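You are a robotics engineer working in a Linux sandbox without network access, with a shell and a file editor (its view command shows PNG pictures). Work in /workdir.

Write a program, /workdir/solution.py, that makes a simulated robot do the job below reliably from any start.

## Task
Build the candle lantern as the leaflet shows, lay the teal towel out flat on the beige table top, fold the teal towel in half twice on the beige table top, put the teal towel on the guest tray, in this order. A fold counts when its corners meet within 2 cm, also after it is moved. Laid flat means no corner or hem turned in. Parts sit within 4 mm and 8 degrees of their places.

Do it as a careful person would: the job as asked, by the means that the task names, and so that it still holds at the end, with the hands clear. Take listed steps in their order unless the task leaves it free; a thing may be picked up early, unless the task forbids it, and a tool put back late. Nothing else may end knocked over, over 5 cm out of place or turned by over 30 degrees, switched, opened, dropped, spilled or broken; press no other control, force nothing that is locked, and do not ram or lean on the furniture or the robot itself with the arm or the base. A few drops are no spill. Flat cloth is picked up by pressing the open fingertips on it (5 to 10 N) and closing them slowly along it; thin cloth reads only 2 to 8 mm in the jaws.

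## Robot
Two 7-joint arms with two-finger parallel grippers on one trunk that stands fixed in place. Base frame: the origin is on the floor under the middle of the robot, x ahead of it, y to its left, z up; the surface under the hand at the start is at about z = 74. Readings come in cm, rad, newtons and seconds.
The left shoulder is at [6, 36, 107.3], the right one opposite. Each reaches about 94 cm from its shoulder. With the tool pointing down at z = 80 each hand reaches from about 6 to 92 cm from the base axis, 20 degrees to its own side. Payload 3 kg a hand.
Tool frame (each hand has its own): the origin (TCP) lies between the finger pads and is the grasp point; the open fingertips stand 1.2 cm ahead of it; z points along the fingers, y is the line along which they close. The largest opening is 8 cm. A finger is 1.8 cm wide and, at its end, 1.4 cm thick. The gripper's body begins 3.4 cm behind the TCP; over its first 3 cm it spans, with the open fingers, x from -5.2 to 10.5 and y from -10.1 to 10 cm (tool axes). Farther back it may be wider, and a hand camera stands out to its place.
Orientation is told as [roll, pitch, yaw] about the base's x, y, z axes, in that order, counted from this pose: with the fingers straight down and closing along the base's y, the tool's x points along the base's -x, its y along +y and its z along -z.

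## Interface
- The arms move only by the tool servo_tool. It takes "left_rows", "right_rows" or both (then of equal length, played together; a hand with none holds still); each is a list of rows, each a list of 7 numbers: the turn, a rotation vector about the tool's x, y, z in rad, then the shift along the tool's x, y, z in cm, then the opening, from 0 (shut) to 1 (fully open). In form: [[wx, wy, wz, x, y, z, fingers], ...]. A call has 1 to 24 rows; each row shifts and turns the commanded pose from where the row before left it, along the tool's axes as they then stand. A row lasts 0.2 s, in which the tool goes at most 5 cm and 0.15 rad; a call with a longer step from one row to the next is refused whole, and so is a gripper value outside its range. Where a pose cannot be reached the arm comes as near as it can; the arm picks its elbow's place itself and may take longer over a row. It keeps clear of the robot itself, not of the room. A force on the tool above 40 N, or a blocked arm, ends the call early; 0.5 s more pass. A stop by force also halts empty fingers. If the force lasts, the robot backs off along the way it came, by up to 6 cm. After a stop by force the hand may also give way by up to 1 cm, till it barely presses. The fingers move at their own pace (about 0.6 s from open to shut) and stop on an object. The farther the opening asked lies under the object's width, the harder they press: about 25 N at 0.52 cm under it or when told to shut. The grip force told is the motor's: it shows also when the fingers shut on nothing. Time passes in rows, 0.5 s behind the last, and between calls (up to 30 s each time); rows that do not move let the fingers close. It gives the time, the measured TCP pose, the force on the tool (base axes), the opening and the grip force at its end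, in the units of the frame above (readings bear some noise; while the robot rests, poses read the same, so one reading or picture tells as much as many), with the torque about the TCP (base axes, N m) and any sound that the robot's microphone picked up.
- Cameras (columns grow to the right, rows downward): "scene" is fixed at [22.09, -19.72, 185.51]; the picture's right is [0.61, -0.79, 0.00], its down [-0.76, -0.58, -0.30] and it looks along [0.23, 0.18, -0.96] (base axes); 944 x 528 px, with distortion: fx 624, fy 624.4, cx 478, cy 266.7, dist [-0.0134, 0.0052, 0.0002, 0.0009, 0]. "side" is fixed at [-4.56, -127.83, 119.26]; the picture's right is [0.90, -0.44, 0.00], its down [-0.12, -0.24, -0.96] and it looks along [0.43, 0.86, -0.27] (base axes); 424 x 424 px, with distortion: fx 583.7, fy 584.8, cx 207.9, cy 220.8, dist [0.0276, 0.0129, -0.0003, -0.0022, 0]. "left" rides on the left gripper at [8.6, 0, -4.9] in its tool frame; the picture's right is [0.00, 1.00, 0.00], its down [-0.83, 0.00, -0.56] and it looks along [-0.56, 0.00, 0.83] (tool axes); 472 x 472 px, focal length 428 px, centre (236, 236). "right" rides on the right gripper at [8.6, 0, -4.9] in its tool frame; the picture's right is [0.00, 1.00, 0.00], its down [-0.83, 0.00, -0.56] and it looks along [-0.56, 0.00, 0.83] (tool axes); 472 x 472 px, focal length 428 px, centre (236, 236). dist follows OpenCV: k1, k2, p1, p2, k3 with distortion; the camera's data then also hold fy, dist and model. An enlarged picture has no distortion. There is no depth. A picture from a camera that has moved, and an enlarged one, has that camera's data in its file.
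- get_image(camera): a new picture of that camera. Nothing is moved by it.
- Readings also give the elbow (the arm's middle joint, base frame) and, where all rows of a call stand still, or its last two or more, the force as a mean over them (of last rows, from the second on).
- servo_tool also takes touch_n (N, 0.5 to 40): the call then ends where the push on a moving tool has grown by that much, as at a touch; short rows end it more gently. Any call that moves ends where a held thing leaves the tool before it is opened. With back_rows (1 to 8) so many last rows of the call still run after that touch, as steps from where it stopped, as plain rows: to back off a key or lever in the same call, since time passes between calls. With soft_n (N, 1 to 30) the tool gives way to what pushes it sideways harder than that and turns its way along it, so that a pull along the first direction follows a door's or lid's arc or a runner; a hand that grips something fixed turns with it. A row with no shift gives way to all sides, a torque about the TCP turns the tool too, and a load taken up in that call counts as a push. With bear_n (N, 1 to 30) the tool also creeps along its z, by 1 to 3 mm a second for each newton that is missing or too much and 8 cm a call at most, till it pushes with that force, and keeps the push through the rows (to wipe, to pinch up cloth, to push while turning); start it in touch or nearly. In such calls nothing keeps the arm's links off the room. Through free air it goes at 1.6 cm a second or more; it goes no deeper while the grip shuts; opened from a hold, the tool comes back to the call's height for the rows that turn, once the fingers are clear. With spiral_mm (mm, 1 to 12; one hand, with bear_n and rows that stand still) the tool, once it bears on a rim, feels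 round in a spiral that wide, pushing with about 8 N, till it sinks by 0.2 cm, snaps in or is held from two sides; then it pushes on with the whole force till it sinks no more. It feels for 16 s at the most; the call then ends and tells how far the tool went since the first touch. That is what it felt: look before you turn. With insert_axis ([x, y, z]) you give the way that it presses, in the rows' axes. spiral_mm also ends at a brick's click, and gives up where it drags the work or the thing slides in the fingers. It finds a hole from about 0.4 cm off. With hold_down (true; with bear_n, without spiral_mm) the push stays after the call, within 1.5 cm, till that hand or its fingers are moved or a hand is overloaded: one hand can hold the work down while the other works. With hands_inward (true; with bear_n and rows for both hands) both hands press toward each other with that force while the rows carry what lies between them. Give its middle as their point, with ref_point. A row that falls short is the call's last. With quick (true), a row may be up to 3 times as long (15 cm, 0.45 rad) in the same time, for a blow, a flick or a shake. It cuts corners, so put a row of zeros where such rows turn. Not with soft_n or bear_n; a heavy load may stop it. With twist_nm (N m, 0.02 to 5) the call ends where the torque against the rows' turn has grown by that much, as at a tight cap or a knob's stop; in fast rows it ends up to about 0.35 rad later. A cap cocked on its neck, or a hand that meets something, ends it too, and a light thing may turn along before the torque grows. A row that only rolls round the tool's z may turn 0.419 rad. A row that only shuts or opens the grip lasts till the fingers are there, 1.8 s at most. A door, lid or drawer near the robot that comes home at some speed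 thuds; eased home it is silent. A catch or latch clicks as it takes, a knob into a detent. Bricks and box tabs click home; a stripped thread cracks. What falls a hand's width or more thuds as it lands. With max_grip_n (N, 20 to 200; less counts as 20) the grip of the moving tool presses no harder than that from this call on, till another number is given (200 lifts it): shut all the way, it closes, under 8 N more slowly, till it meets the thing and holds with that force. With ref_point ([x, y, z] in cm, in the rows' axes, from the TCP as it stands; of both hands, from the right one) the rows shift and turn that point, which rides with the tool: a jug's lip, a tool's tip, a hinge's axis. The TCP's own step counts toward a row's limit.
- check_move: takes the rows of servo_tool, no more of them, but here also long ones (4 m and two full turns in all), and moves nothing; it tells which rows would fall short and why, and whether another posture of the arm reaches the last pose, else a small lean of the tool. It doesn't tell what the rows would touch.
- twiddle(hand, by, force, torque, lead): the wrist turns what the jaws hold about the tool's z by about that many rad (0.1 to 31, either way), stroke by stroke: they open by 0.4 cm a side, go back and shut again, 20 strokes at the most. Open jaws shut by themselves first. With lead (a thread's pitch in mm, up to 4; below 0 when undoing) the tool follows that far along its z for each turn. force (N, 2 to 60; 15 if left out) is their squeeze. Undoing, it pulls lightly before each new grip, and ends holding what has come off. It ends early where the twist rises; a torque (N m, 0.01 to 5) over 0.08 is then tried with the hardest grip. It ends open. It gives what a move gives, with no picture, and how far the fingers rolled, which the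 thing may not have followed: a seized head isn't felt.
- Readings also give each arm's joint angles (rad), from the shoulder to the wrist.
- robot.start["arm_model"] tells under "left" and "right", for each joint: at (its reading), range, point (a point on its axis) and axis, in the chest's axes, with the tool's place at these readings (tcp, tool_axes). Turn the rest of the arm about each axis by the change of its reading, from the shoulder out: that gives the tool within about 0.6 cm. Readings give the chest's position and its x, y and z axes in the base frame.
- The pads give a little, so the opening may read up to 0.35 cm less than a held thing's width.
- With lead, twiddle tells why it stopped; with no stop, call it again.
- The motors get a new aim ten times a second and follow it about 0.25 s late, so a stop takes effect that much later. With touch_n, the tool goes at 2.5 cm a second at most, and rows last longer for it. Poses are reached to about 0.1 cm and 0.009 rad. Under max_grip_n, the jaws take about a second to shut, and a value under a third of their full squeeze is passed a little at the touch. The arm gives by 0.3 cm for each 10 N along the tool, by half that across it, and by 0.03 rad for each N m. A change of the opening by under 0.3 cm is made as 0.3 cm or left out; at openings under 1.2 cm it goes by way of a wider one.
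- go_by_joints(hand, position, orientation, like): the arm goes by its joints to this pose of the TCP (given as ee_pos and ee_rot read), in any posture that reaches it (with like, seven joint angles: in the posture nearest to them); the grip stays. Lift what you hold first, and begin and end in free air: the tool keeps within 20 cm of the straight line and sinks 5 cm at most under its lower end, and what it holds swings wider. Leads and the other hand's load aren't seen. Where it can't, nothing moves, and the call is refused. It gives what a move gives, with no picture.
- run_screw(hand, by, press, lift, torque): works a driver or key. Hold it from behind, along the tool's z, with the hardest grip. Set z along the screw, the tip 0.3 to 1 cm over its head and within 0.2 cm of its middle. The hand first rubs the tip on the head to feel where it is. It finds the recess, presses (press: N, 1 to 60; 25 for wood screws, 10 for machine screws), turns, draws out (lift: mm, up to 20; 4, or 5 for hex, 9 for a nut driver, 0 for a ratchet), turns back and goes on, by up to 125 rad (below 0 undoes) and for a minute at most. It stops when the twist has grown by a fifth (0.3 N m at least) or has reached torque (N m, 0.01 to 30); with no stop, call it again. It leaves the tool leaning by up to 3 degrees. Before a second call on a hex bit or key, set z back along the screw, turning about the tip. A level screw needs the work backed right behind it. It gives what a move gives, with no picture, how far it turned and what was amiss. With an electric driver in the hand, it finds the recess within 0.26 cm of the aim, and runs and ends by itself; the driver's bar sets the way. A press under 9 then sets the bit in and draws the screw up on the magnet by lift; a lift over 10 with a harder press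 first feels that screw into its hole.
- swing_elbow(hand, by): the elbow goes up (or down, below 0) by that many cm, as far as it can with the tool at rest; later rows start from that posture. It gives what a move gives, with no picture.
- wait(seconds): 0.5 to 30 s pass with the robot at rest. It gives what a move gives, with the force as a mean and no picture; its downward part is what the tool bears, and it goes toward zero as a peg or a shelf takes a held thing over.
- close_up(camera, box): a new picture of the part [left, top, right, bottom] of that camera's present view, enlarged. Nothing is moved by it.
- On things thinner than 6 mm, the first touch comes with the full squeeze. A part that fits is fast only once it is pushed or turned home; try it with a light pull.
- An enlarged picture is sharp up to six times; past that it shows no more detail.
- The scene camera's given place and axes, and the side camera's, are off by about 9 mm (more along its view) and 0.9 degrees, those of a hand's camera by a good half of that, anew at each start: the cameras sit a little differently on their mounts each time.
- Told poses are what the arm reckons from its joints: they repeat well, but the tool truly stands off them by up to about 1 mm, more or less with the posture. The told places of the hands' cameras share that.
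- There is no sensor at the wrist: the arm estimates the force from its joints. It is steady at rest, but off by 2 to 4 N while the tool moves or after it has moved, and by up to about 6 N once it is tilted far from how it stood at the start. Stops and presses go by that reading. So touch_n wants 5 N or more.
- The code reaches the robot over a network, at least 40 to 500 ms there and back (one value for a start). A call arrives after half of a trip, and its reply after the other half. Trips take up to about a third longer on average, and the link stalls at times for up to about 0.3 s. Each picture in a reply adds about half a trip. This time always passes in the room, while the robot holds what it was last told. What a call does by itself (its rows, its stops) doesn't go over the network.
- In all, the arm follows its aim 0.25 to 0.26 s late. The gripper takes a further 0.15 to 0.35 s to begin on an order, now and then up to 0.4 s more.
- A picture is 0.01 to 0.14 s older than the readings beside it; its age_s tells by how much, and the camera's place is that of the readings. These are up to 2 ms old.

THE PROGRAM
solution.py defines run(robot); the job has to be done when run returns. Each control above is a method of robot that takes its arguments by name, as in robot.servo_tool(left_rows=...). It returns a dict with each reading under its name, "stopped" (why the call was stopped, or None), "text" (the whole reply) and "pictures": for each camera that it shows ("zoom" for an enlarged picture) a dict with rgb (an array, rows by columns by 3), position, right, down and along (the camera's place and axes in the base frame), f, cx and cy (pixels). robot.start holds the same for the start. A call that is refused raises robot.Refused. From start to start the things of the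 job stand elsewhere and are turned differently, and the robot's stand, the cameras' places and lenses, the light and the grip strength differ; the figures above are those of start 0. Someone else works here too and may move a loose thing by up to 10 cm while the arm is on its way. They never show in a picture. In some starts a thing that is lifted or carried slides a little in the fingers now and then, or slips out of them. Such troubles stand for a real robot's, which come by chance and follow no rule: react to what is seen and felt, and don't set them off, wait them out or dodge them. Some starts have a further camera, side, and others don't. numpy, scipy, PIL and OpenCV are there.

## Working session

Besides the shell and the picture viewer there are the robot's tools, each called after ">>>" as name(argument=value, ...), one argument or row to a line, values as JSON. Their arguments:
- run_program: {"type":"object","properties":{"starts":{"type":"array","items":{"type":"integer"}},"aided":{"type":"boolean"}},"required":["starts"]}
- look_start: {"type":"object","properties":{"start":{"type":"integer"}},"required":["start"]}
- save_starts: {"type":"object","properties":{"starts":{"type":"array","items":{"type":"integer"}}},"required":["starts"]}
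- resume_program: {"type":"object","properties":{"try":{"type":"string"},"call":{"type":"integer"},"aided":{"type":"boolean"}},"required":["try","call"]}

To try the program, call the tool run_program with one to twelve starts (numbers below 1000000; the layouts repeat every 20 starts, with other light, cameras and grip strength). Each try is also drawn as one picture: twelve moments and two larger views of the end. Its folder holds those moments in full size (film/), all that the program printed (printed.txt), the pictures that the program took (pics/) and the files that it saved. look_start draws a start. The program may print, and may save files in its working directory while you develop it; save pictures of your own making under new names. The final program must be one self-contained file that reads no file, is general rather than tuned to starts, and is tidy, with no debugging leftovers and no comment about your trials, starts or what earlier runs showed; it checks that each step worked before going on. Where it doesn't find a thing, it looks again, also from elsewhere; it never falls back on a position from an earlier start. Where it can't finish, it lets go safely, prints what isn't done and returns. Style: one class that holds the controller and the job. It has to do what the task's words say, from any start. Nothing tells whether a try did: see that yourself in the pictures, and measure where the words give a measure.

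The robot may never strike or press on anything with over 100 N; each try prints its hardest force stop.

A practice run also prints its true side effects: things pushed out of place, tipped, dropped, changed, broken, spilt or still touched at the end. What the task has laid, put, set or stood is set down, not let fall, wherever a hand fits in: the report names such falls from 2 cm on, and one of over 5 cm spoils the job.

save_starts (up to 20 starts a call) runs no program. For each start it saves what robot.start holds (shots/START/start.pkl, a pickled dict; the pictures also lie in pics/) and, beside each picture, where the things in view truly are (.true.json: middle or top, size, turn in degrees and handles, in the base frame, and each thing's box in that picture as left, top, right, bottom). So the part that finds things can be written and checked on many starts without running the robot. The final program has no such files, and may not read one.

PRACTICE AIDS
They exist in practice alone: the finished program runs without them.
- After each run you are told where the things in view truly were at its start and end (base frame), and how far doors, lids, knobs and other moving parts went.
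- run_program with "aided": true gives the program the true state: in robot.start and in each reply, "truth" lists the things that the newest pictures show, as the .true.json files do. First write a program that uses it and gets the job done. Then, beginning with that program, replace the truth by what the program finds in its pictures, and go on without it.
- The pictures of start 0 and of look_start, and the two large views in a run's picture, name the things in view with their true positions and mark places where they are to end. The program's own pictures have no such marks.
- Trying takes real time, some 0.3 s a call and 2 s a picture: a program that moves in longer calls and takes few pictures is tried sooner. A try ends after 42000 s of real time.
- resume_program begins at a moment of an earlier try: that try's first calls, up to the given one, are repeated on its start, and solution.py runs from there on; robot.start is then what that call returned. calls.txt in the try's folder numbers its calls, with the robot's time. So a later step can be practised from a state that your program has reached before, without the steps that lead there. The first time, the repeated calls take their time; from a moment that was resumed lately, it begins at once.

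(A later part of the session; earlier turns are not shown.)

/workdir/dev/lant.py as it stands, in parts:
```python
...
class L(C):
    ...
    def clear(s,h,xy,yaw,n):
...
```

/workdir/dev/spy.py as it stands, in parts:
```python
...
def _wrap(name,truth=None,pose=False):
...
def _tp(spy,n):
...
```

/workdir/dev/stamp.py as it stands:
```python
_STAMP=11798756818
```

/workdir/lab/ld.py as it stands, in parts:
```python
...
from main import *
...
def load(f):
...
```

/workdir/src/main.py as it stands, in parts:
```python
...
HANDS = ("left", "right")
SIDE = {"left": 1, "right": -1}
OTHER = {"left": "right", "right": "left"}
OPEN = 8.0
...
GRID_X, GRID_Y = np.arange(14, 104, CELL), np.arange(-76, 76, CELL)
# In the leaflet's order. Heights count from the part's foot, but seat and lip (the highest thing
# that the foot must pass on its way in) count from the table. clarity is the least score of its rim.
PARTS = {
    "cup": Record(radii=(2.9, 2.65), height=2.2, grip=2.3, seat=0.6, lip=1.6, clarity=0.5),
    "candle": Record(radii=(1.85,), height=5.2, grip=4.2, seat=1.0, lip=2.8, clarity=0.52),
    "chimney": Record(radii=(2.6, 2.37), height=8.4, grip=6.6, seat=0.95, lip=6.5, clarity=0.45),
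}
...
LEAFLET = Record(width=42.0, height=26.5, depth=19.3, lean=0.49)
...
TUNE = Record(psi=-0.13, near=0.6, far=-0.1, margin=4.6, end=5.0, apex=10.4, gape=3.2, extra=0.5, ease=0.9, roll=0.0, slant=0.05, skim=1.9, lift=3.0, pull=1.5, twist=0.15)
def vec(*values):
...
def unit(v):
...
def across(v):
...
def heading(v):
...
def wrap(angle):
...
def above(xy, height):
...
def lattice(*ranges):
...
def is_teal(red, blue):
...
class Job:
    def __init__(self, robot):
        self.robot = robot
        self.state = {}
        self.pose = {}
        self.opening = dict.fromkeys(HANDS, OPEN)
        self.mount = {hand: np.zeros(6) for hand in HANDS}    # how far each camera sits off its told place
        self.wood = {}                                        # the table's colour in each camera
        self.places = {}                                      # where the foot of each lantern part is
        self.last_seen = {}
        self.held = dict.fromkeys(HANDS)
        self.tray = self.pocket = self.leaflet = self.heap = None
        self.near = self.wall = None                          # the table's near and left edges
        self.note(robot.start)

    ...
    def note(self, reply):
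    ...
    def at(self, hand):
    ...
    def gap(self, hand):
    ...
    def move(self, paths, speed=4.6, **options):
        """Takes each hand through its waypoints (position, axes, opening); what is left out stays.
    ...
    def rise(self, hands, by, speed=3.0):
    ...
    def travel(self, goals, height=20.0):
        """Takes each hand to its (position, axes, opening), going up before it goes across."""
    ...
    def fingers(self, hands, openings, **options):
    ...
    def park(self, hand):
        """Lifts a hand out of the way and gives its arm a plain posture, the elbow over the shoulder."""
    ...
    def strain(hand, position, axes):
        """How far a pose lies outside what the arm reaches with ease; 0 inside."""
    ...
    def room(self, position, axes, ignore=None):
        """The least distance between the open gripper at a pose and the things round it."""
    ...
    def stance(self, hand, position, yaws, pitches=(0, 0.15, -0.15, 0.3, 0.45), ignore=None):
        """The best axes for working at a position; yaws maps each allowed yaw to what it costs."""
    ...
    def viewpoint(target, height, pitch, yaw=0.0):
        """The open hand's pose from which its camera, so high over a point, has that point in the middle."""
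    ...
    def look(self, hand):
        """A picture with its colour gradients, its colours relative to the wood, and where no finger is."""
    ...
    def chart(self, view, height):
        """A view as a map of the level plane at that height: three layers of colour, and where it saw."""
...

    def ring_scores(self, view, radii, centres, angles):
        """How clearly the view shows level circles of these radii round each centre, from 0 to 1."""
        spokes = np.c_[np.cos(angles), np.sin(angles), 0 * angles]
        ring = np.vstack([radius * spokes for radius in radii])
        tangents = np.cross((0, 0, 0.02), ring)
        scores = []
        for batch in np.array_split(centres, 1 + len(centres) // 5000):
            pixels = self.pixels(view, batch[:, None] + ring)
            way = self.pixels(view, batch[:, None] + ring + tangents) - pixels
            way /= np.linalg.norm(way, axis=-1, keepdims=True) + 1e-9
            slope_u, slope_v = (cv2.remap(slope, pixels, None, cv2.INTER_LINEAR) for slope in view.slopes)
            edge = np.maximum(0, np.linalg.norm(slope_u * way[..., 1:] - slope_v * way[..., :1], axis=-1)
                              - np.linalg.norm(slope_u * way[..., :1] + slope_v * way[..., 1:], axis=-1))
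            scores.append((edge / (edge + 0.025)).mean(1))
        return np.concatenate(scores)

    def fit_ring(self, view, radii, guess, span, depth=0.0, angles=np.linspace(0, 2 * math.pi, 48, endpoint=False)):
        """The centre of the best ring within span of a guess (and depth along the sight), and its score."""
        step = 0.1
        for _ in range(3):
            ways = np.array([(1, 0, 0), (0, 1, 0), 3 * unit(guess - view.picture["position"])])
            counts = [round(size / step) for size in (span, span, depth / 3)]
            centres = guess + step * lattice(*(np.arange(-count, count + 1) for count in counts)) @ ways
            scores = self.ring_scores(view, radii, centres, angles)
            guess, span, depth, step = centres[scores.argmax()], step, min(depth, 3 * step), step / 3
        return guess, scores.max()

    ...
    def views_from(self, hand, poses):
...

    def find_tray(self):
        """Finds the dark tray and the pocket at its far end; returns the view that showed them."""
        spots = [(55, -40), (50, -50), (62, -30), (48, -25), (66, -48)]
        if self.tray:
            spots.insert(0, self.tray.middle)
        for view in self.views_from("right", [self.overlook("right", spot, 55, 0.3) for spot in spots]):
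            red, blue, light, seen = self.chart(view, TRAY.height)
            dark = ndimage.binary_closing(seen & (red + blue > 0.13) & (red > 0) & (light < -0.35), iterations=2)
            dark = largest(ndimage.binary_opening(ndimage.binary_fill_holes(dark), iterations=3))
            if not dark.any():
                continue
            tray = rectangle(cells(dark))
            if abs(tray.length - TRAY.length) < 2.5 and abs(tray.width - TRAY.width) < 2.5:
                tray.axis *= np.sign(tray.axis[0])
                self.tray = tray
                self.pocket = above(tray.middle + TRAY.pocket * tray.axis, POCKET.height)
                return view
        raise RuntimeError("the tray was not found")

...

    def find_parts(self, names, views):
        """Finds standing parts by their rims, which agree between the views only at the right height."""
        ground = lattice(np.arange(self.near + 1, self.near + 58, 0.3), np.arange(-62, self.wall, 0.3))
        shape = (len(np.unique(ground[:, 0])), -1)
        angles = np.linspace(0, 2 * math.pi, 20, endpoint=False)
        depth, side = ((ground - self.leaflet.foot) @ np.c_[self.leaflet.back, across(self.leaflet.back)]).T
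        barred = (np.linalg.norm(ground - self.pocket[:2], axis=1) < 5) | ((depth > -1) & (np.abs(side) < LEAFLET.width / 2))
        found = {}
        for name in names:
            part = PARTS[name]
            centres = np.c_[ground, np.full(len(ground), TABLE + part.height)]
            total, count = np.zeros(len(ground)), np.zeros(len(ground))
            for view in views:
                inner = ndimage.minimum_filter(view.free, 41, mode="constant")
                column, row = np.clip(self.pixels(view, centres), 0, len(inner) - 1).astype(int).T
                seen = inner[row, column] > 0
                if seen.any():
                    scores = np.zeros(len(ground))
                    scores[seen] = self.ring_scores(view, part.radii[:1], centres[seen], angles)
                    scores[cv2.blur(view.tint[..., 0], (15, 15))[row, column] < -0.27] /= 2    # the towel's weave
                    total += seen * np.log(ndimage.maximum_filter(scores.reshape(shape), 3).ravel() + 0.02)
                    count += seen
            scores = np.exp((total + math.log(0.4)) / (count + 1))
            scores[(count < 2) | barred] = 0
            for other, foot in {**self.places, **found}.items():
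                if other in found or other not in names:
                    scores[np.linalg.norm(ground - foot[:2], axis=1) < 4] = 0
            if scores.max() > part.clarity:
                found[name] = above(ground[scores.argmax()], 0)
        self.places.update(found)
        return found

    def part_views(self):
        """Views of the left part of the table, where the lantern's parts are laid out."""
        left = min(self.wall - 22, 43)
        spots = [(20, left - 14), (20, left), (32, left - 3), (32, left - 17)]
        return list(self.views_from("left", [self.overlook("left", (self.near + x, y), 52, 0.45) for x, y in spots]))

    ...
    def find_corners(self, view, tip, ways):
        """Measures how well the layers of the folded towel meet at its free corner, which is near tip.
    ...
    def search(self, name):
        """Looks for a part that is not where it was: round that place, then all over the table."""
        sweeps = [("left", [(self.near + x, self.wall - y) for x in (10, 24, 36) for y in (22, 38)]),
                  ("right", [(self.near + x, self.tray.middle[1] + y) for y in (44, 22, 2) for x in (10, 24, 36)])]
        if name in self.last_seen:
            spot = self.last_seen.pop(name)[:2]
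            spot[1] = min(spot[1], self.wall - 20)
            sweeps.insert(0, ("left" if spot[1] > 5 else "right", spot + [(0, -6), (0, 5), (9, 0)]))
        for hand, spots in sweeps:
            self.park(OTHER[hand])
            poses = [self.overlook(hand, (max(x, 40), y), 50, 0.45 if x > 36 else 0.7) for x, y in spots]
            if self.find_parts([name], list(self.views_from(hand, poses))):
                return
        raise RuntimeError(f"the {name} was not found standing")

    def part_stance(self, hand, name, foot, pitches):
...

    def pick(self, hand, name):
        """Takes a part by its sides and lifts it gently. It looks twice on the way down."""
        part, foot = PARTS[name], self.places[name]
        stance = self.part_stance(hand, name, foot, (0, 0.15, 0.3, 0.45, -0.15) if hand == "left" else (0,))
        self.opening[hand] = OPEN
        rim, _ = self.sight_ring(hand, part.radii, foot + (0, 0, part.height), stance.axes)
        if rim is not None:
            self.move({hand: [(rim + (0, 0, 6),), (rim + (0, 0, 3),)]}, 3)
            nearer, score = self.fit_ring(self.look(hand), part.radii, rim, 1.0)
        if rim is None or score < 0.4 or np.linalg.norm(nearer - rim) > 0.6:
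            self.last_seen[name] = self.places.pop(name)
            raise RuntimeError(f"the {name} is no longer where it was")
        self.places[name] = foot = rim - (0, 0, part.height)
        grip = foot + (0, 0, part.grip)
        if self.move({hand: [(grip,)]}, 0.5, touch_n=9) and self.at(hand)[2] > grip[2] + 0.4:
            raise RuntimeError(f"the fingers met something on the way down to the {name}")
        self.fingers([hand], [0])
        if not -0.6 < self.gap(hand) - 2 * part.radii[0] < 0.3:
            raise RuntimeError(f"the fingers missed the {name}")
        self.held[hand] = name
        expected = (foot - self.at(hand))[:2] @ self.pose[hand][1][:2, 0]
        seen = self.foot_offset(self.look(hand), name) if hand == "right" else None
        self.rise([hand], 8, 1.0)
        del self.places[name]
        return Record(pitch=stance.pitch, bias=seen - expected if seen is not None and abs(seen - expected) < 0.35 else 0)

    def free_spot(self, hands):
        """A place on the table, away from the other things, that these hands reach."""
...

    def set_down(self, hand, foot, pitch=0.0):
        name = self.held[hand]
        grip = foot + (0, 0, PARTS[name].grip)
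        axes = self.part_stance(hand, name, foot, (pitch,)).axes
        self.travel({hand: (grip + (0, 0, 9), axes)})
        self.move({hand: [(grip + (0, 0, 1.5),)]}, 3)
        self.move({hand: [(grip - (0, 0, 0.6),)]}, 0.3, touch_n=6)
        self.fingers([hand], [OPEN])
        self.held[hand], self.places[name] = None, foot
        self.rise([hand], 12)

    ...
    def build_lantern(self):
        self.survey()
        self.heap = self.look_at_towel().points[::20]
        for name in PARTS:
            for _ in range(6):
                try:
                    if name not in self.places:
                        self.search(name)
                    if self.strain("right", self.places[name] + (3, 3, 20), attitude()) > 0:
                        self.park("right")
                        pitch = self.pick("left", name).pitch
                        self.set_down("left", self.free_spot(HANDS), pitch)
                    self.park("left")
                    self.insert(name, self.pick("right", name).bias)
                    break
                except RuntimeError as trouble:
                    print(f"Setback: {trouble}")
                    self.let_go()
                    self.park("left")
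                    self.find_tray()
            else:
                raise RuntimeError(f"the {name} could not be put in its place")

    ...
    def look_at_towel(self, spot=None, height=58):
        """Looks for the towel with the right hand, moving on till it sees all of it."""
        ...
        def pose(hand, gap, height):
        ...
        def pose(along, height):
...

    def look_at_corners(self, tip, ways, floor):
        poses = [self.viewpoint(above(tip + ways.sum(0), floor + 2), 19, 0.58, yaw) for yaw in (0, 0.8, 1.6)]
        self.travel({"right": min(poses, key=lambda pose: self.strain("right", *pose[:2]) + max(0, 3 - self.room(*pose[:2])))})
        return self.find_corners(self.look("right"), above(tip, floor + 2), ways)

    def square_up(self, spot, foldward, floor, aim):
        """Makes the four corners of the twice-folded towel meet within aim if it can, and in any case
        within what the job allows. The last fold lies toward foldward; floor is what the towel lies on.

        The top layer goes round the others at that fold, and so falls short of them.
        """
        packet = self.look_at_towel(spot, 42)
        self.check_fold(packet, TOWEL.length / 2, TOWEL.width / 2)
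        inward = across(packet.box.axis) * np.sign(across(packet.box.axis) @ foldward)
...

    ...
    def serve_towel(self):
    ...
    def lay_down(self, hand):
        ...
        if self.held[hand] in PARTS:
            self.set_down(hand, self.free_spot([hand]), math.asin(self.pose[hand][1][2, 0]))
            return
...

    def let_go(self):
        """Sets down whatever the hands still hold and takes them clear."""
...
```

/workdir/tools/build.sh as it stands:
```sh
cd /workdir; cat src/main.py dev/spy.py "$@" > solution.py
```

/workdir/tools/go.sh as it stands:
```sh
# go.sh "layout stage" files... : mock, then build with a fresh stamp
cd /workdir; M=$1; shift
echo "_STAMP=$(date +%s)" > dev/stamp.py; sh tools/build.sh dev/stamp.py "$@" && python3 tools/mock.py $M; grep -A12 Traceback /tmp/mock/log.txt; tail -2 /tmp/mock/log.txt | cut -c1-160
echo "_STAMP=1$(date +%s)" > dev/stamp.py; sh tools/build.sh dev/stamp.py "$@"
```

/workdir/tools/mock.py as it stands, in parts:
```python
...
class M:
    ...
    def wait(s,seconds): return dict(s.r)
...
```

View /workdir/v/a.png

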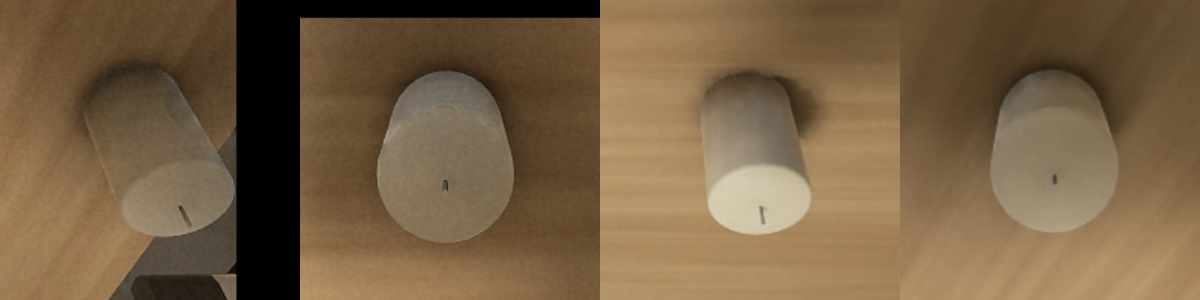

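```bash
cd /workdir && python3 - <<'EOF'
import re
p='/workdir/src/main.py'; s=open(p).read()
def rep(a,b,n=1):
    global s
    assert s.count(a)==n,(s.count(a),a); s=s.replace(a,b)
rep('''        self.last_seen = {}
''','''        self.last_seen = {}
        self.mirages = []                                     # places where a part seemed to be but was not
''')
a=s.index('    def ring_scores'); b=s.index('    def fit_ring')
s=s[:a]+'''    def edge_scores(self, view, centres, points, tangents):
        """How clearly the view shows an outline, given by points and their tangents, at each centre; 0 to 1."""
        scores = []
        for batch in np.array_split(centres, 1 + len(centres) // 5000):
            pixels = self.pixels(view, batch[:, None] + points)
            way = self.pixels(view, batch[:, None] + points + 0.02 * tangents) - pixels
            way /= np.linalg.norm(way, axis=-1, keepdims=True) + 1e-9
            slope_u, slope_v = (cv2.remap(slope, pixels, None, cv2.INTER_LINEAR) for slope in view.slopes)
            edge = np.maximum(0, np.linalg.norm(slope_u * way[..., 1:] - slope_v * way[..., :1], axis=-1)
                              - np.linalg.norm(slope_u * way[..., :1] + slope_v * way[..., 1:], axis=-1))
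            scores.append((edge / (edge + 0.025)).mean(1))
        return np.concatenate(scores)

    def ring_scores(self, view, radii, centres, angles):
        """The edge scores of level circles of these radii round each centre."""
        ring = np.vstack([radius * np.c_[np.cos(angles), np.sin(angles), 0 * angles] for radius in radii])
        return self.edge_scores(view, centres, ring, np.cross((0, 0, 1), ring))

    def fallen_scores(self, view, part, centres, angle):
        """The edge scores of a part that lies on its side at each centre, its axis at that angle."""
        axis, arc = vec(math.cos(angle), math.sin(angle), 0), np.linspace(0.3, math.pi - 0.3, 10)
        side = part.radii[0] * unit(np.cross(axis, centres.mean(0) - view.picture["position"]))
        rim = np.outer(np.cos(arc), side) + np.outer(np.sin(arc), np.cross(axis, side))
        flank = np.outer(np.linspace(-0.45, 0.45, 10) * part.height, axis)
        points = np.vstack([rim + part.height / 2 * axis, rim - part.height / 2 * axis, flank + side, flank - side])
        return self.edge_scores(view, centres, points, np.vstack([np.cross(axis, rim)] * 2 + [axis] * 20))

'''+s[b:]
rep('''    def find_parts(self, names, views):''','''    def barred(self, ground):
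        """Which of these places hold no loose part: those under the leaflet, in the pocket or seen to be empty."""
        depth, side = ((ground - self.leaflet.foot) @ np.c_[self.leaflet.back, across(self.leaflet.back)]).T
        barred = (np.linalg.norm(ground - self.pocket[:2], axis=1) < 5) | ((depth > -2) & (np.abs(side) < LEAFLET.width / 2 + 1))
        for place in self.mirages:
            barred |= np.linalg.norm(ground - place[:2], axis=1) < 1
        return barred

    def find_parts(self, names, views):''')
rep('''        depth, side = ((ground - self.leaflet.foot) @ np.c_[self.leaflet.back, across(self.leaflet.back)]).T
        barred = (np.linalg.norm(ground - self.pocket[:2], axis=1) < 5) | ((depth > -1) & (np.abs(side) < LEAFLET.width / 2))
        found = {}''','''        found = {}''')
rep("scores[(count < 2) | barred] = 0","scores[(count < 2) | self.barred(ground)] = 0")
rep('''    def part_views(self):''','''    def fallen_spots(self, name, views):
        """Up to three places that have the colour of a part, the likeliest first."""
        part, total, count = PARTS[name], 0, 0
        for view in views:
            red, blue, _, seen = self.chart(view, part.radii[0])
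            total = total + seen * ~is_teal(red, blue) * np.clip((blue - red) / part.hue, 0, 1)
            count = count + seen
        ground = lattice(GRID_X, GRID_Y)
        scores = cv2.blur(total / (count + 0.3), (17, 17)).ravel()
        scores[self.barred(ground) | (ground[:, 0] < self.near + 2) | (ground[:, 1] > self.wall - 2)] = 0
        spots = [foot[:2] for foot in self.places.values()]
        for _ in range(3):
            for spot in spots:
                scores[np.linalg.norm(ground - spot, axis=1) < 6] = 0
            if scores.max() > 0.35:
                spots.append(ground[scores.argmax()])
        return spots[len(self.places):]

    def fit_fallen(self, view, name, spot):
        """How a part lies near a spot: its middle, and the ways that its top may point; or None."""
        part = PARTS[name]
        middle, angle, step, turns = above(spot, part.radii[0]), 0.0, 0.2, np.arange(0, math.pi, 0.09)
        for span in (15, 4, 3):
            centres = middle + step * lattice(*[np.arange(-span, span + 1)] * 2, [0])
            scores = np.array([self.fallen_scores(view, part, centres, angle + turn) for turn in turns])
            turn, centre = np.unravel_index(scores.argmax(), scores.shape)
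            middle, angle, step, turns = centres[centre], angle + turns[turn], step / 2, np.linspace(-0.4, 0.4, 5) * step
        if scores.max() < 0.42:
            return None

        def wick(top):
            points = middle + (part.height / 2 + 0.6) * top + np.outer(np.arange(-0.6, 0.61, 0.05), np.cross(top, (0, 0, 1)))
            light = cv2.remap(view.tint, self.pixels(view, points[None]), None, cv2.INTER_LINEAR)[0, :, 2]
            return np.max(ndimage.grey_closing(light, 11) - light)

        tops = [end * vec(math.cos(angle), math.sin(angle), 0) for end in (1, -1)]
        return Record(middle=middle, tops=[max(tops, key=wick)] if name == "candle" else tops, score=scores.max())

    def part_views(self):''')
rep('''clarity is the least score of its rim.''','''clarity is the least score of its rim;
# hue is how much bluer than the wood a part looks that may fall over.''')
rep("clarity=0.5),","clarity=0.5, hue=None),"); rep("clarity=0.52),","clarity=0.52, hue=0.25),"); rep("clarity=0.45),","clarity=0.45, hue=-0.45),")
rep('''            if self.find_parts([name], list(self.views_from(hand, poses))):
                return
        raise RuntimeError(f"the {name} was not found standing")
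''','''            views = list(self.views_from(hand, poses))
            if self.find_parts([name], views):
                return
            if PARTS[name].hue and any(self.stand_up(name, spot) for spot in self.fallen_spots(name, views)):
                return
        raise RuntimeError(f"the {name} was not found")

    def stand_up(self, name, spot):
        """Stands a part up that has fallen near a spot; returns whether it lay there.

        The hand takes it with the wrist leaning over its top and tips it upright. Where the arm has no
        room for that, the part is first laid down in a better place.
        """
        part, hand = PARTS[name], "left" if spot[1] > 8 else "right"
        shoulder = vec(6, 36 * SIDE[hand])
        self.park(OTHER[hand])
        for _ in range(3):
            lie = self.fit_fallen(self.look_down(hand, above(spot, part.radii[0]), 22), name, spot)
            if not lie:
                return False
            grips = []
            for top, (pitch, flip) in itertools.product(lie.tops, ((0.85, 0), (0, 0), (0, math.pi))):
                point = above(lie.middle + (part.height / 2 - 0.56 * part.radii[0]) * top, max(part.radii[0], 2.2))
                grip = self.stance(hand, point, {wrap(heading(top) + flip): 0}, (pitch,))
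                grip.point = point
                grip.cost += 20 * grip.fault - 10 * pitch * np.sign(top[:2] @ unit(spot - shoulder) + 0.35)
                grips.append(grip)
            grip = min(grips, key=lambda grip: grip.cost)
            self.travel({hand: (grip.point + (0, 0, 12), grip.axes, OPEN)})
            self.move({hand: [(grip.point + (0, 0, 5),)]}, 3)
            self.grasp(hand, name, grip.point)
            self.rise([hand], 10, 1.0)
            foot = self.free_spot([hand])
            spot, yaws = foot[:2], [wrap(heading(foot[:2] - shoulder) + turn) for turn in (-1.57, 1.57)]
            ease = {yaw: abs(wrap(yaw - grip.yaw)) for yaw in yaws}
            self.set_down(hand, foot, self.stance(hand, foot + (0, 0, part.grip), ease, (-0.62 if grip.pitch else 0,)).axes)
            if grip.pitch:
                return True
            del self.places[name]
        return False
''')
rep('''            self.last_seen[name] = self.places.pop(name)
            raise RuntimeError(f"the {name} is no longer where it was")
        self.places[name] = foot = rim - (0, 0, part.height)
        grip = foot + (0, 0, part.grip)
        if self.move({hand: [(grip,)]}, 0.5, touch_n=9) and self.at(hand)[2] > grip[2] + 0.4:
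            raise RuntimeError(f"the fingers met something on the way down to the {name}")
        self.fingers([hand], [0])
        if not -0.6 < self.gap(hand) - 2 * part.radii[0] < 0.3:
            raise RuntimeError(f"the fingers missed the {name}")
        self.held[hand] = name
''','''            self.last_seen[name] = self.places.pop(name)
            self.mirages += [foot] * (rim is None)
            raise RuntimeError(f"the {name} is no longer where it was")
        self.places[name] = foot = rim - (0, 0, part.height)
        self.grasp(hand, name, foot + (0, 0, part.grip))
''')
rep('''    def pick(self, hand, name):''','''    def grasp(self, hand, name, grip):
        if self.move({hand: [(grip,)]}, 0.5, touch_n=9) and self.at(hand)[2] > grip[2] + 0.4:
            raise RuntimeError(f"the fingers met something on the way down to the {name}")
        self.fingers([hand], [0])
        if not -0.6 < self.gap(hand) - 2 * PARTS[name].radii[0] < 0.3:
            raise RuntimeError(f"the fingers missed the {name}")
        self.held[hand] = name

    def pick(self, hand, name):''')
rep('''    def set_down(self, hand, foot, pitch=0.0):
        name = self.held[hand]
        grip = foot + (0, 0, PARTS[name].grip)
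        axes = self.part_stance(hand, name, foot, (pitch,)).axes
''','''    def set_down(self, hand, foot, axes=None):
        """Lowers the held part onto the table; without axes, the tool keeps the pitch that it has."""
        name = self.held[hand]
        grip = foot + (0, 0, PARTS[name].grip)
        if axes is None:
            axes = self.part_stance(hand, name, foot, (math.asin(self.pose[hand][1][2, 0]),)).axes
''')
rep("self.move({hand: [(grip - (0, 0, 0.6),)]}, 0.3, touch_n=6)","self.move({hand: [(above(foot, 1.7),)]}, 0.3, touch_n=6)")
rep('''        return Record(pitch=stance.pitch, bias=seen - expected if seen is not None and abs(seen - expected) < 0.35 else 0)''',
'''        return seen - expected if seen is not None and abs(seen - expected) < 0.35 else 0''')
rep('''        """Takes a part by its sides and lifts it gently. It looks twice on the way down."""''','''        """Takes a part by its sides, looking twice on the way down, and lifts it gently. Returns by how
        much foot_offset is out for this part."""''')
rep('''                        pitch = self.pick("left", name).pitch
                        self.set_down("left", self.free_spot(HANDS), pitch)''','''                        self.pick("left", name)
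                        self.set_down("left", self.free_spot(HANDS))''')
rep('self.pick("right", name).bias)','self.pick("right", name))')
rep("self.set_down(hand, self.free_spot([hand]), math.asin(self.pose[hand][1][2, 0]))","self.set_down(hand, self.free_spot([hand]))")
a=s.index('    def look_at_corners'); b=s.index('    def square_up')
s=s[:a]+'''    def look_at_corners(self, tip, ways, floor):
        return self.find_corners(self.look_down("right", above(tip + ways.sum(0), floor + 2), 19), above(tip, floor + 2), ways)

'''+s[b:]
rep('''    def find_tray(self):''','''    def look_down(self, hand, target, height):
        """A close view of a point, from straight above if the arm can manage that."""
        poses = [self.viewpoint(target, height, pitch, -SIDE[hand] * yaw) for pitch in (0.58, 0.3) for yaw in (0, 0.8, 1.6)]
        self.travel({hand: min(poses, key=lambda pose: self.strain(hand, *pose[:2]) + max(0, 3 - self.room(*pose[:2])))})
        return self.look(hand)

    def find_tray(self):''')
rep("            for _ in range(6):\n                try:\n                    if name not in self.places:","            for _ in range(8):\n                try:\n                    if name not in self.places:")
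open(p,'w').write(s)
EOF
cat > lab/y3.py <<'EOF'
from y1 import *
for d,name,rng,near,wall,foot,pocket in(('043_start100','chimney',(34,52),28.8,50.6,(74.9,.7),(63.9,-48.5)),):
    V=[]
    for f in sorted(glob.glob(f'/workdir/runs/{d}/p*.pkl')):
        n=int(f.split('/p')[-1][:3])
        if rng[0]<=n<rng[1]: j,v,K=load(f); V.append(v)
    j.near,j.wall,j.leaflet,j.pocket=near,wall,Record(foot=vec(*foot),back=vec(1,-.03)),above(pocket,1.5)
    for vs in(V[:3],V[3:9],V[9:]):
        print(j.fallen_spots(name,vs),j.fallen_spots('candle',vs))
        for v in vs[:3]: print('  ',j.fit_fallen(v,name,vec(51,23)),j.fit_fallen(v,name,vec(45,30)))
EOF
cd lab; time python3 y3.py | cut -c1-260; cat ../tools/mock.py
```

```text
[array([50.8, 23.6]), array([49.2, 17.8])] [array([86.4, 22.4]), array([80.4, 22.6]), array([40.4,  5. ])]
   namespace(middle=array([50.35, 22.25, 76.6 ]), tops=[array([0.04078501, 0.99916795, 0.        ]), array([-0.04078501, -0.99916795, -0.        ])], score=np.float32(0.67856425)) None
   namespace(middle=array([50.3 , 22.25, 76.6 ]), tops=[array([0.06075888, 0.99815247, 0.        ]), array([-0.06075888, -0.99815247, -0.        ])], score=np.float32(0.7688557)) None
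   namespace(middle=array([50.25, 22.1 , 76.6 ]), tops=[array([0.04078501, 0.99916795, 0.        ]), array([-0.04078501, -0.99916795, -0.        ])], score=np.float32(0.76806325)) None
[array([51. , 24.4]), array([50.8, 18.4])] [array([94. , 22.2]), array([88. , 22.4]), array([82. , 22.6])]
   namespace(middle=array([50.6 , 22.25, 76.6 ]), tops=[array([0.06075888, 0.99815247, 0.        ]), array([-0.06075888, -0.99815247, -0.        ])], score=np.float32(0.8057807)) None
   namespace(middle=array([50.4, 22.4, 76.6]), tops=[array([0.04078501, 0.99916795, 0.        ]), array([-0.04078501, -0.99916795, -0.        ])], score=np.float32(0.69649553)) None
   namespace(middle=array([50.5 , 22.15, 76.6 ]), tops=[array([0.04078501, 0.99916795, 0.        ]), array([-0.04078501, -0.99916795, -0.        ])], score=np.float32(0.82971364)) None
[array([50.2, 18.6])] [array([ 35.4, -40.2]), array([78.4, 22.6]), array([ 77.8, -21.4])]
   namespace(middle=array([49.9, 19.8, 76.6]), tops=[array([0.04078501, 0.99916795, 0.        ]), array([-0.04078501, -0.99916795, -0.        ])], score=np.float32(0.43450004)) None
   None None
   None None
# crude kinematic stand-in with a painter's renderer, to catch crashes before a real run
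import pickle,json,glob,sys,runpy,os,numpy as np,cv2,math
from scipy.spatial.transform import Rotation as Rot
R0=np.diag([-1.,1.,-1.]); A=lambda *a:np.array(a,float)
class Refused(Exception): pass
PP={'brass candle cup':(2.9,2.2,(150,100,20)),'votive candle':(1.85,5.2,(215,205,180)),'amber glass chimney':(2.6,8.4,(170,90,30))}
class M:
    Refused=Refused
    def __init__(s,i):
        s.start=pickle.load(open(f'/workdir/shots/{i}/start.pkl','rb')); s.r={k:v for k,v in s.start.items() if k!='pictures'}
        T={t['name']+('_top' if 'top' in t else ''):t for f in glob.glob(f'/workdir/shots/{i}/pics/*.true.json') for t in json.load(open(f))['things']}
        s.cx,s.cy=T['beige table top_top']['top'][:2]; s.leaf=T['leaflet']; s.p={n:A(*T[n]['centre'][:2],74) for n in PP}; s.h={}; s.cloth=set()
        c=A(*T['teal towel']['centre'][:2]); s.tw=c+A((-9,-9),(-3,0),(-11,10),(0,6),(9,10),(8,-10)); s.stage=int(sys.argv[2]) if len(sys.argv)>2 else 0
        s.fail=set(map(int,sys.argv[3:])); s.ng=0
    def pose(s,h): return np.array(s.r[h+'_ee_pos']),Rot.from_euler('xyz',s.r[h+'_ee_rot']).as_matrix()@R0
    def servo_tool(s,**k):
        rel=None; s.r['stopped']=None
        for h in('left','right'):
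            p,R=s.pose(h); rows=k.get(h+'_rows') or []; assert len(rows)<=24; json.dumps(k)
            for w in rows:
                q=3 if k.get("quick") else 1; assert np.linalg.norm(w[:3])<=0.15*q and np.linalg.norm(w[3:6])<=5*q and 0<=w[6]<=1,w
                p=p+R@w[3:6]; R=R@Rot.from_rotvec(w[:3]).as_matrix(); g=w[6]*8
                if h in s.h:
                    n,o=s.h[h]; fl=74+(0 if p[1]>s.cy-22 else {2.9:.6,1.85:1,2.6:.95}[PP[n][0]]); p[2]=max(p[2],fl-o[2]); s.p[n]=p+o
                    if g>2*PP[n][0]: del s.h[h]
                    else: g=2*PP[n][0]
                elif h in s.cloth:
                    if g>2: s.cloth.discard(h); rel=p
                    else: g=1.6
                elif g==0 and s.r[h+'_finger_gap']>0:
                    s.ng+=1; n=min(PP,key=lambda n:np.linalg.norm(s.p[n][:2]-p[:2]))
                    if s.ng in s.fail: pass
                    elif np.linalg.norm(s.p[n][:2]-p[:2])<1 and 'bear_n' not in k: s.h[h]=(n,s.p[n]-p); g=2*PP[n][0]
                    elif p[2]<79: s.cloth.add(h); g=1.6
                s.r[h+'_finger_gap']=round(g,2)
            s.r[h+'_ee_pos']=[round(float(x),2) for x in p]; s.r[h+'_ee_rot']=list(Rot.from_matrix(R@R0).as_euler('xyz'))
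        if rel is not None and not s.cloth:
            s.stage+=1; x=rel[0]; y=(s.r['left_ee_pos'][1]+s.r['right_ee_pos'][1])/2; B=lambda x,y,a,b:A((x,y),(x+a,y),(x+a,y+b),(x,y+b))
            s.tw=[0,A((x,y-26.7),(x+24.6,y-10.4),(x+17.7,y),(x+24.6,y+10.4),(x,y+26.7)),B(x-4,y-22.3,29.5,44.6),B(x-3.2,y,29.5,22.5),B(x-4,y-11.2,15.5,22.5),B(x-11,rel[1]-5,22.5,15)][min(s.stage,5)]
        s.r['t']+=0.5+0.2*len(k.get('left_rows') or k.get('right_rows')); return dict(s.r)
    def swing_elbow(s,**k): return dict(s.r)
    def wait(s,seconds): return dict(s.r)
    def go_by_joints(s,hand,position,orientation,like=None):
        s.r[hand+"_ee_pos"]=list(position); s.r[hand+"_ee_rot"]=list(orientation); return dict(s.r)
    def get_image(s,camera):
        c=dict(s.start['pictures'][camera])
        if camera not in('left','right'): return {'pictures':{camera:c}}
        p,R=s.pose(camera); c.update(position=p+R@[8.6,0,-4.9],right=R@[0,1,0],down=R@[-.828,0,-.561],along=R@[-.561,0,.828]); im=np.full((472,472,3),(110,100,85),np.uint8)
        def poly(P,col):
            d=(np.array(P,float)-c['position'])@np.array([c['right'],c['down'],c['along']]).T; o=[]
            for a,b in zip(d,np.roll(d,-1,0)):
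                if a[2]>1: o.append(a)
                if (a[2]>1)!=(b[2]>1): o.append(a+(b-a)*(1-a[2])/(b[2]-a[2]))
            if len(o)>2: o=np.array(o); cv2.fillPoly(im,[np.int32(16*(236+427.6*o[:,:2]/o[:,2:]))],col,cv2.LINE_AA,4)
        box=lambda x,y,a,b,z:[(x-a,y-b,z),(x+a,y-b,z),(x+a,y+b,z),(x-a,y+b,z)]; an=np.linspace(0,6.283,48); disc=lambda q,r:q+np.c_[r*np.cos(an),r*np.sin(an),0*an]
        poly(box(s.cx,s.cy,35,65,74),(195,160,112)); a=math.radians(s.leaf['yaw']+90); n=A(math.cos(a),math.sin(a),0); t=A(-n[1],n[0],0); F=A(*s.leaf['centre'][:2],74)-9.65*n; U=14*n+A(0,0,26.5)
        poly([F-21*t,F+21*t,F+21*t+U,F-21*t+U],(200,195,180)); poly(box(s.cx-13,s.cy-34.5,17.5,11,76.2),(95,64,47)); poly(disc(A(s.cx+.5,s.cy-34.5,75.55),2.975),(60,40,30))
        poly(np.c_[s.tw,np.full(len(s.tw),74.4)],(100,130,115))
        if s.stage==1: poly(np.c_[[s.tw[0],s.tw[0]+(.3,0),s.tw[3]+(-.3,-1),s.tw[3]+(-.6,-1)],np.full(4,74.8)],(70,95,85))
        for n,(r,H,col) in PP.items():
            for z in np.linspace(0,H,25): poly(disc(s.p[n]+[0,0,z],r),tuple(int(v*.7) for v in col))
            poly(disc(s.p[n]+[0,0,H],r),col)
            if r>2: poly(disc(s.p[n]+[0,0,H],r-.24),tuple(int(v*.6) for v in col))
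        c['rgb']=im; return {**({'truth':[{'name':'teal towel','own_corners':[[67.6,22.5,74.3],[38.3,22.3,74.3],[38.6,-22.3,74.3],[68.1,-22,74.3]]}]} if os.environ.get('TRUTH') else {}),'pictures':{camera:c},'stopped':None,'text':''}
os.makedirs('/tmp/mock',exist_ok=True); os.chdir('/tmp/mock'); os.system('rm -f p*.pkl')
runpy.run_path(os.environ.get('SOL','/workdir/solution.py'))['run'](M(int(sys.argv[1])))
real	0m5.636s
user	0m6.339s
sys	0m0.392s
```

```bash
cd /workdir && python3 - <<'EOF'
p='/workdir/src/main.py'; s=open(p).read()
def rep(a,b,n=1):
    global s
    assert s.count(a)==n,(s.count(a),a); s=s.replace(a,b)
rep("scores = cv2.blur(total / (count + 0.3), (17, 17)).ravel()","scores = cv2.GaussianBlur(total / (count + 0.3), (0, 0), 8).ravel()")
rep("(ground[:, 0] < self.near + 2) |","(np.abs(ground[:, 0] - self.near - 30) > 28) |")
rep("scores.max() > 0.35:","scores.max() > 0.28:")
rep("scores.max() < 0.42:","scores.max() < 0.48:")
rep('''        for name in PARTS:
            for _ in range(8):''','''        for name in PARTS:
            self.mirages.clear()
            for _ in range(8):''')
open(p,'w').write(s)
EOF
cat > dev/b4.py <<'EOF'
import os, random, json
_CAP=1500; _REAL=5700; _T0=_time.time()
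_R=random.Random(os.urandom(8))
_O=[0,1,2,3]
_pl=Job.play
def _play(j,*a,**k):
    if _time.time()-_T0>_REAL: raise TimeoutError('real cap')
    return _pl(j,*a,**k)
Job.play=_play
def _K(j): return np.array(j.robot.truth.get('teal towel',{}).get('own_corners',np.zeros((4,3))))-[0,0,74]
def _L(j): return _K(j)[_O]
def _rec(j,tag,**k): print('DATA',json.dumps(dict(tag=tag,t=j.state['t'],v=j.robot.n,K=_K(j).round(2).tolist(),O=[int(o) for o in _O],top=round(j.robot.truth.get('teal towel',{}).get('top_z',74)-74,2),**k)),flush=True)
for _n in('square_up','fallen_spots'): _wrap(_n)
_wrap('fit_fallen',lambda j,s,v,n,*a:_tp(s,n)); _wrap('stand_up',lambda j,s,n,*a:_tp(s,n),True); _wrap('grasp',lambda j,s,h,n,*a:_tp(s,n)+str(j.state[h+'_ee_rot'])+str(j.state[h+'_joint angles']),True)
def _after(name,fn):
    old=getattr(Job,name)
    def w(j,*a,**k): return fn(j,old,*a,**k)
    setattr(Job,name,w)
def _ff(j,old,towel):
    R=_R; TUNE.__dict__.update(psi=R.uniform(-.15,-.11),near=R.uniform(.54,.64),far=R.uniform(-.14,-.04),end=R.uniform(4.7,5.2),extra=R.uniform(.3,.7),roll=-.12 if j.near<26 else R.choice([0,-.12]))
    K=_K(j); o=np.argsort(K[:,1]); b=sorted(o[:2],key=lambda i:K[i,0]); t=sorted(o[2:],key=lambda i:K[i,0]); _O[:]=[b[0],t[0],t[1],b[1]]
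    _rec(j,'flat',**{k:round(v,2) for k,v in vars(TUNE).items()})
    try: return old(j,towel)
    finally: _rec(j,'half')
_after('first_fold',_ff)
def _ch(j,old,hands,*a):
    if j.robot.stack[-1:]==['first_fold']: _rec(j,'hang')
    return old(j,hands,*a)
_after('check_hold',_ch)
_B=[0]
def _pi(j,old,*a,**k):
    r=old(j,*a,**k); _B[0]=_L(j); return r
_after('pinch',_pi)
def _tg(j,old,c,ways,floor,skim):
    skim=_R.uniform(1.65,2.35); TUNE.slant=_R.choice([0,.08]); A=_L(j); g=old(j,c,ways,floor,skim)
    _rec(j,'tug',skim=round(skim,2),slant=TUNE.slant,g=g,floor=floor,u=ways[0].round(3).tolist(),lag=c.lag.round(2).tolist(),A=A.round(2).tolist(),B=_B[0].round(2).tolist()); return g
_after('tug',_tg)
def _lc(j,old,tip,ways,floor):
    c=old(j,tip,ways,floor); _rec(j,'meas',floor=floor,u=ways[0].round(3).tolist(),tip=tip.round(2).tolist(),outer=c.outer.round(2).tolist(),top4=c.top.round(2).tolist(),spread=round(c.spread,2)); return c
_after('look_at_corners',_lc)
def _sq(j,old,spot,way,floor,aim):
    _rec(j,'tray' if floor else 'packet')
    return old(j,spot,way,floor,.3 if floor or _R.random()<.4 else aim)
_after('square_up',_sq)
def _sv(j,old):
    old(j); name=_R.choice(['candle','chimney'])
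    try:
        j.heap=j.look_at_towel().points[::20]; j.park('right'); j.pick('left',name); foot=j.free_spot(['left'])+(0,_R.choice([0,6]),0)
        g=foot+(0,0,PARTS[name].grip); p0=math.asin(j.pose['left'][1][2,0])
        ax=j.stance('left',g,{y:_R.random() for y in np.arange(-2.4,1.3,.3)},(max(p0+.72,.8),)).axes
        j.travel({'left':(g+(0,0,6),ax)}); j.move({'left':[(above(foot,2),)]},.4,touch_n=5); j.fingers(['left'],[OPEN]); j.held['left']=None; j.rise(['left'],12); j.last_seen[name]=foot
        j.note(j.robot.wait(seconds=1)); print('TOPPLED',name,_tp(j.robot,name))
    except (RuntimeError,KeyError) as e: print('TOPPLE FAILED',e); j.let_go()
_after('survey',_sv)
def _job(j):
    try: j.build_lantern()
    except RuntimeError as e: print('LANTERN FAILED',e); j.let_go()
    j.serve_towel(); _rec(j,'done')
EOF
TRUTH=1 sh tools/go.sh "2" dev/b4.py; grep -n "TOPPL\|square_up\|Setback\|stand_up" /tmp/mock/log.txt | cut -c1-150 | head; grep -c '"tug"' /tmp/mock/log.txt
```

```text
Traceback (most recent call last):
  File "/workdir/solution.py", line 1441, in run
    try: _job(j)
         ~~~~^^^
  File "/workdir/solution.py", line 1502, in _job
    j.serve_towel(); _rec(j,'done')
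    ~~~~~~~~~~~~~^^
  File "/workdir/solution.py", line 1293, in serve_towel
    towel = self.flatten()
  File "/workdir/solution.py", line 1123, in flatten
    self.spread_by_diagonal(towel, setbacks)
    ~~~~~~~~~~~~~~~~~~~~~~~^^^^^^^^^^^^^^^^^
  File "/workdir/solution.py", line 1394, in w
TimeoutError: cap
END 1500.2000000000003 real 14
16:TOPPLED chimney 
93:338s #214  square_up 1.4 -> None 
104:388s #240  square_up 0.6 0.3 -> RAISED the folded towel shows no corner 
106:Setback: the folded towel shows no corner
115:Setback: the towel's hanging end was not found
137:Setback: the towel's hanging end was not found
159:Setback: the towel's hanging end was not found
181:Setback: the towel's hanging end was not found
203:Setback: the towel's hanging end was not found
225:Setback: the towel's hanging end was not found
1
```

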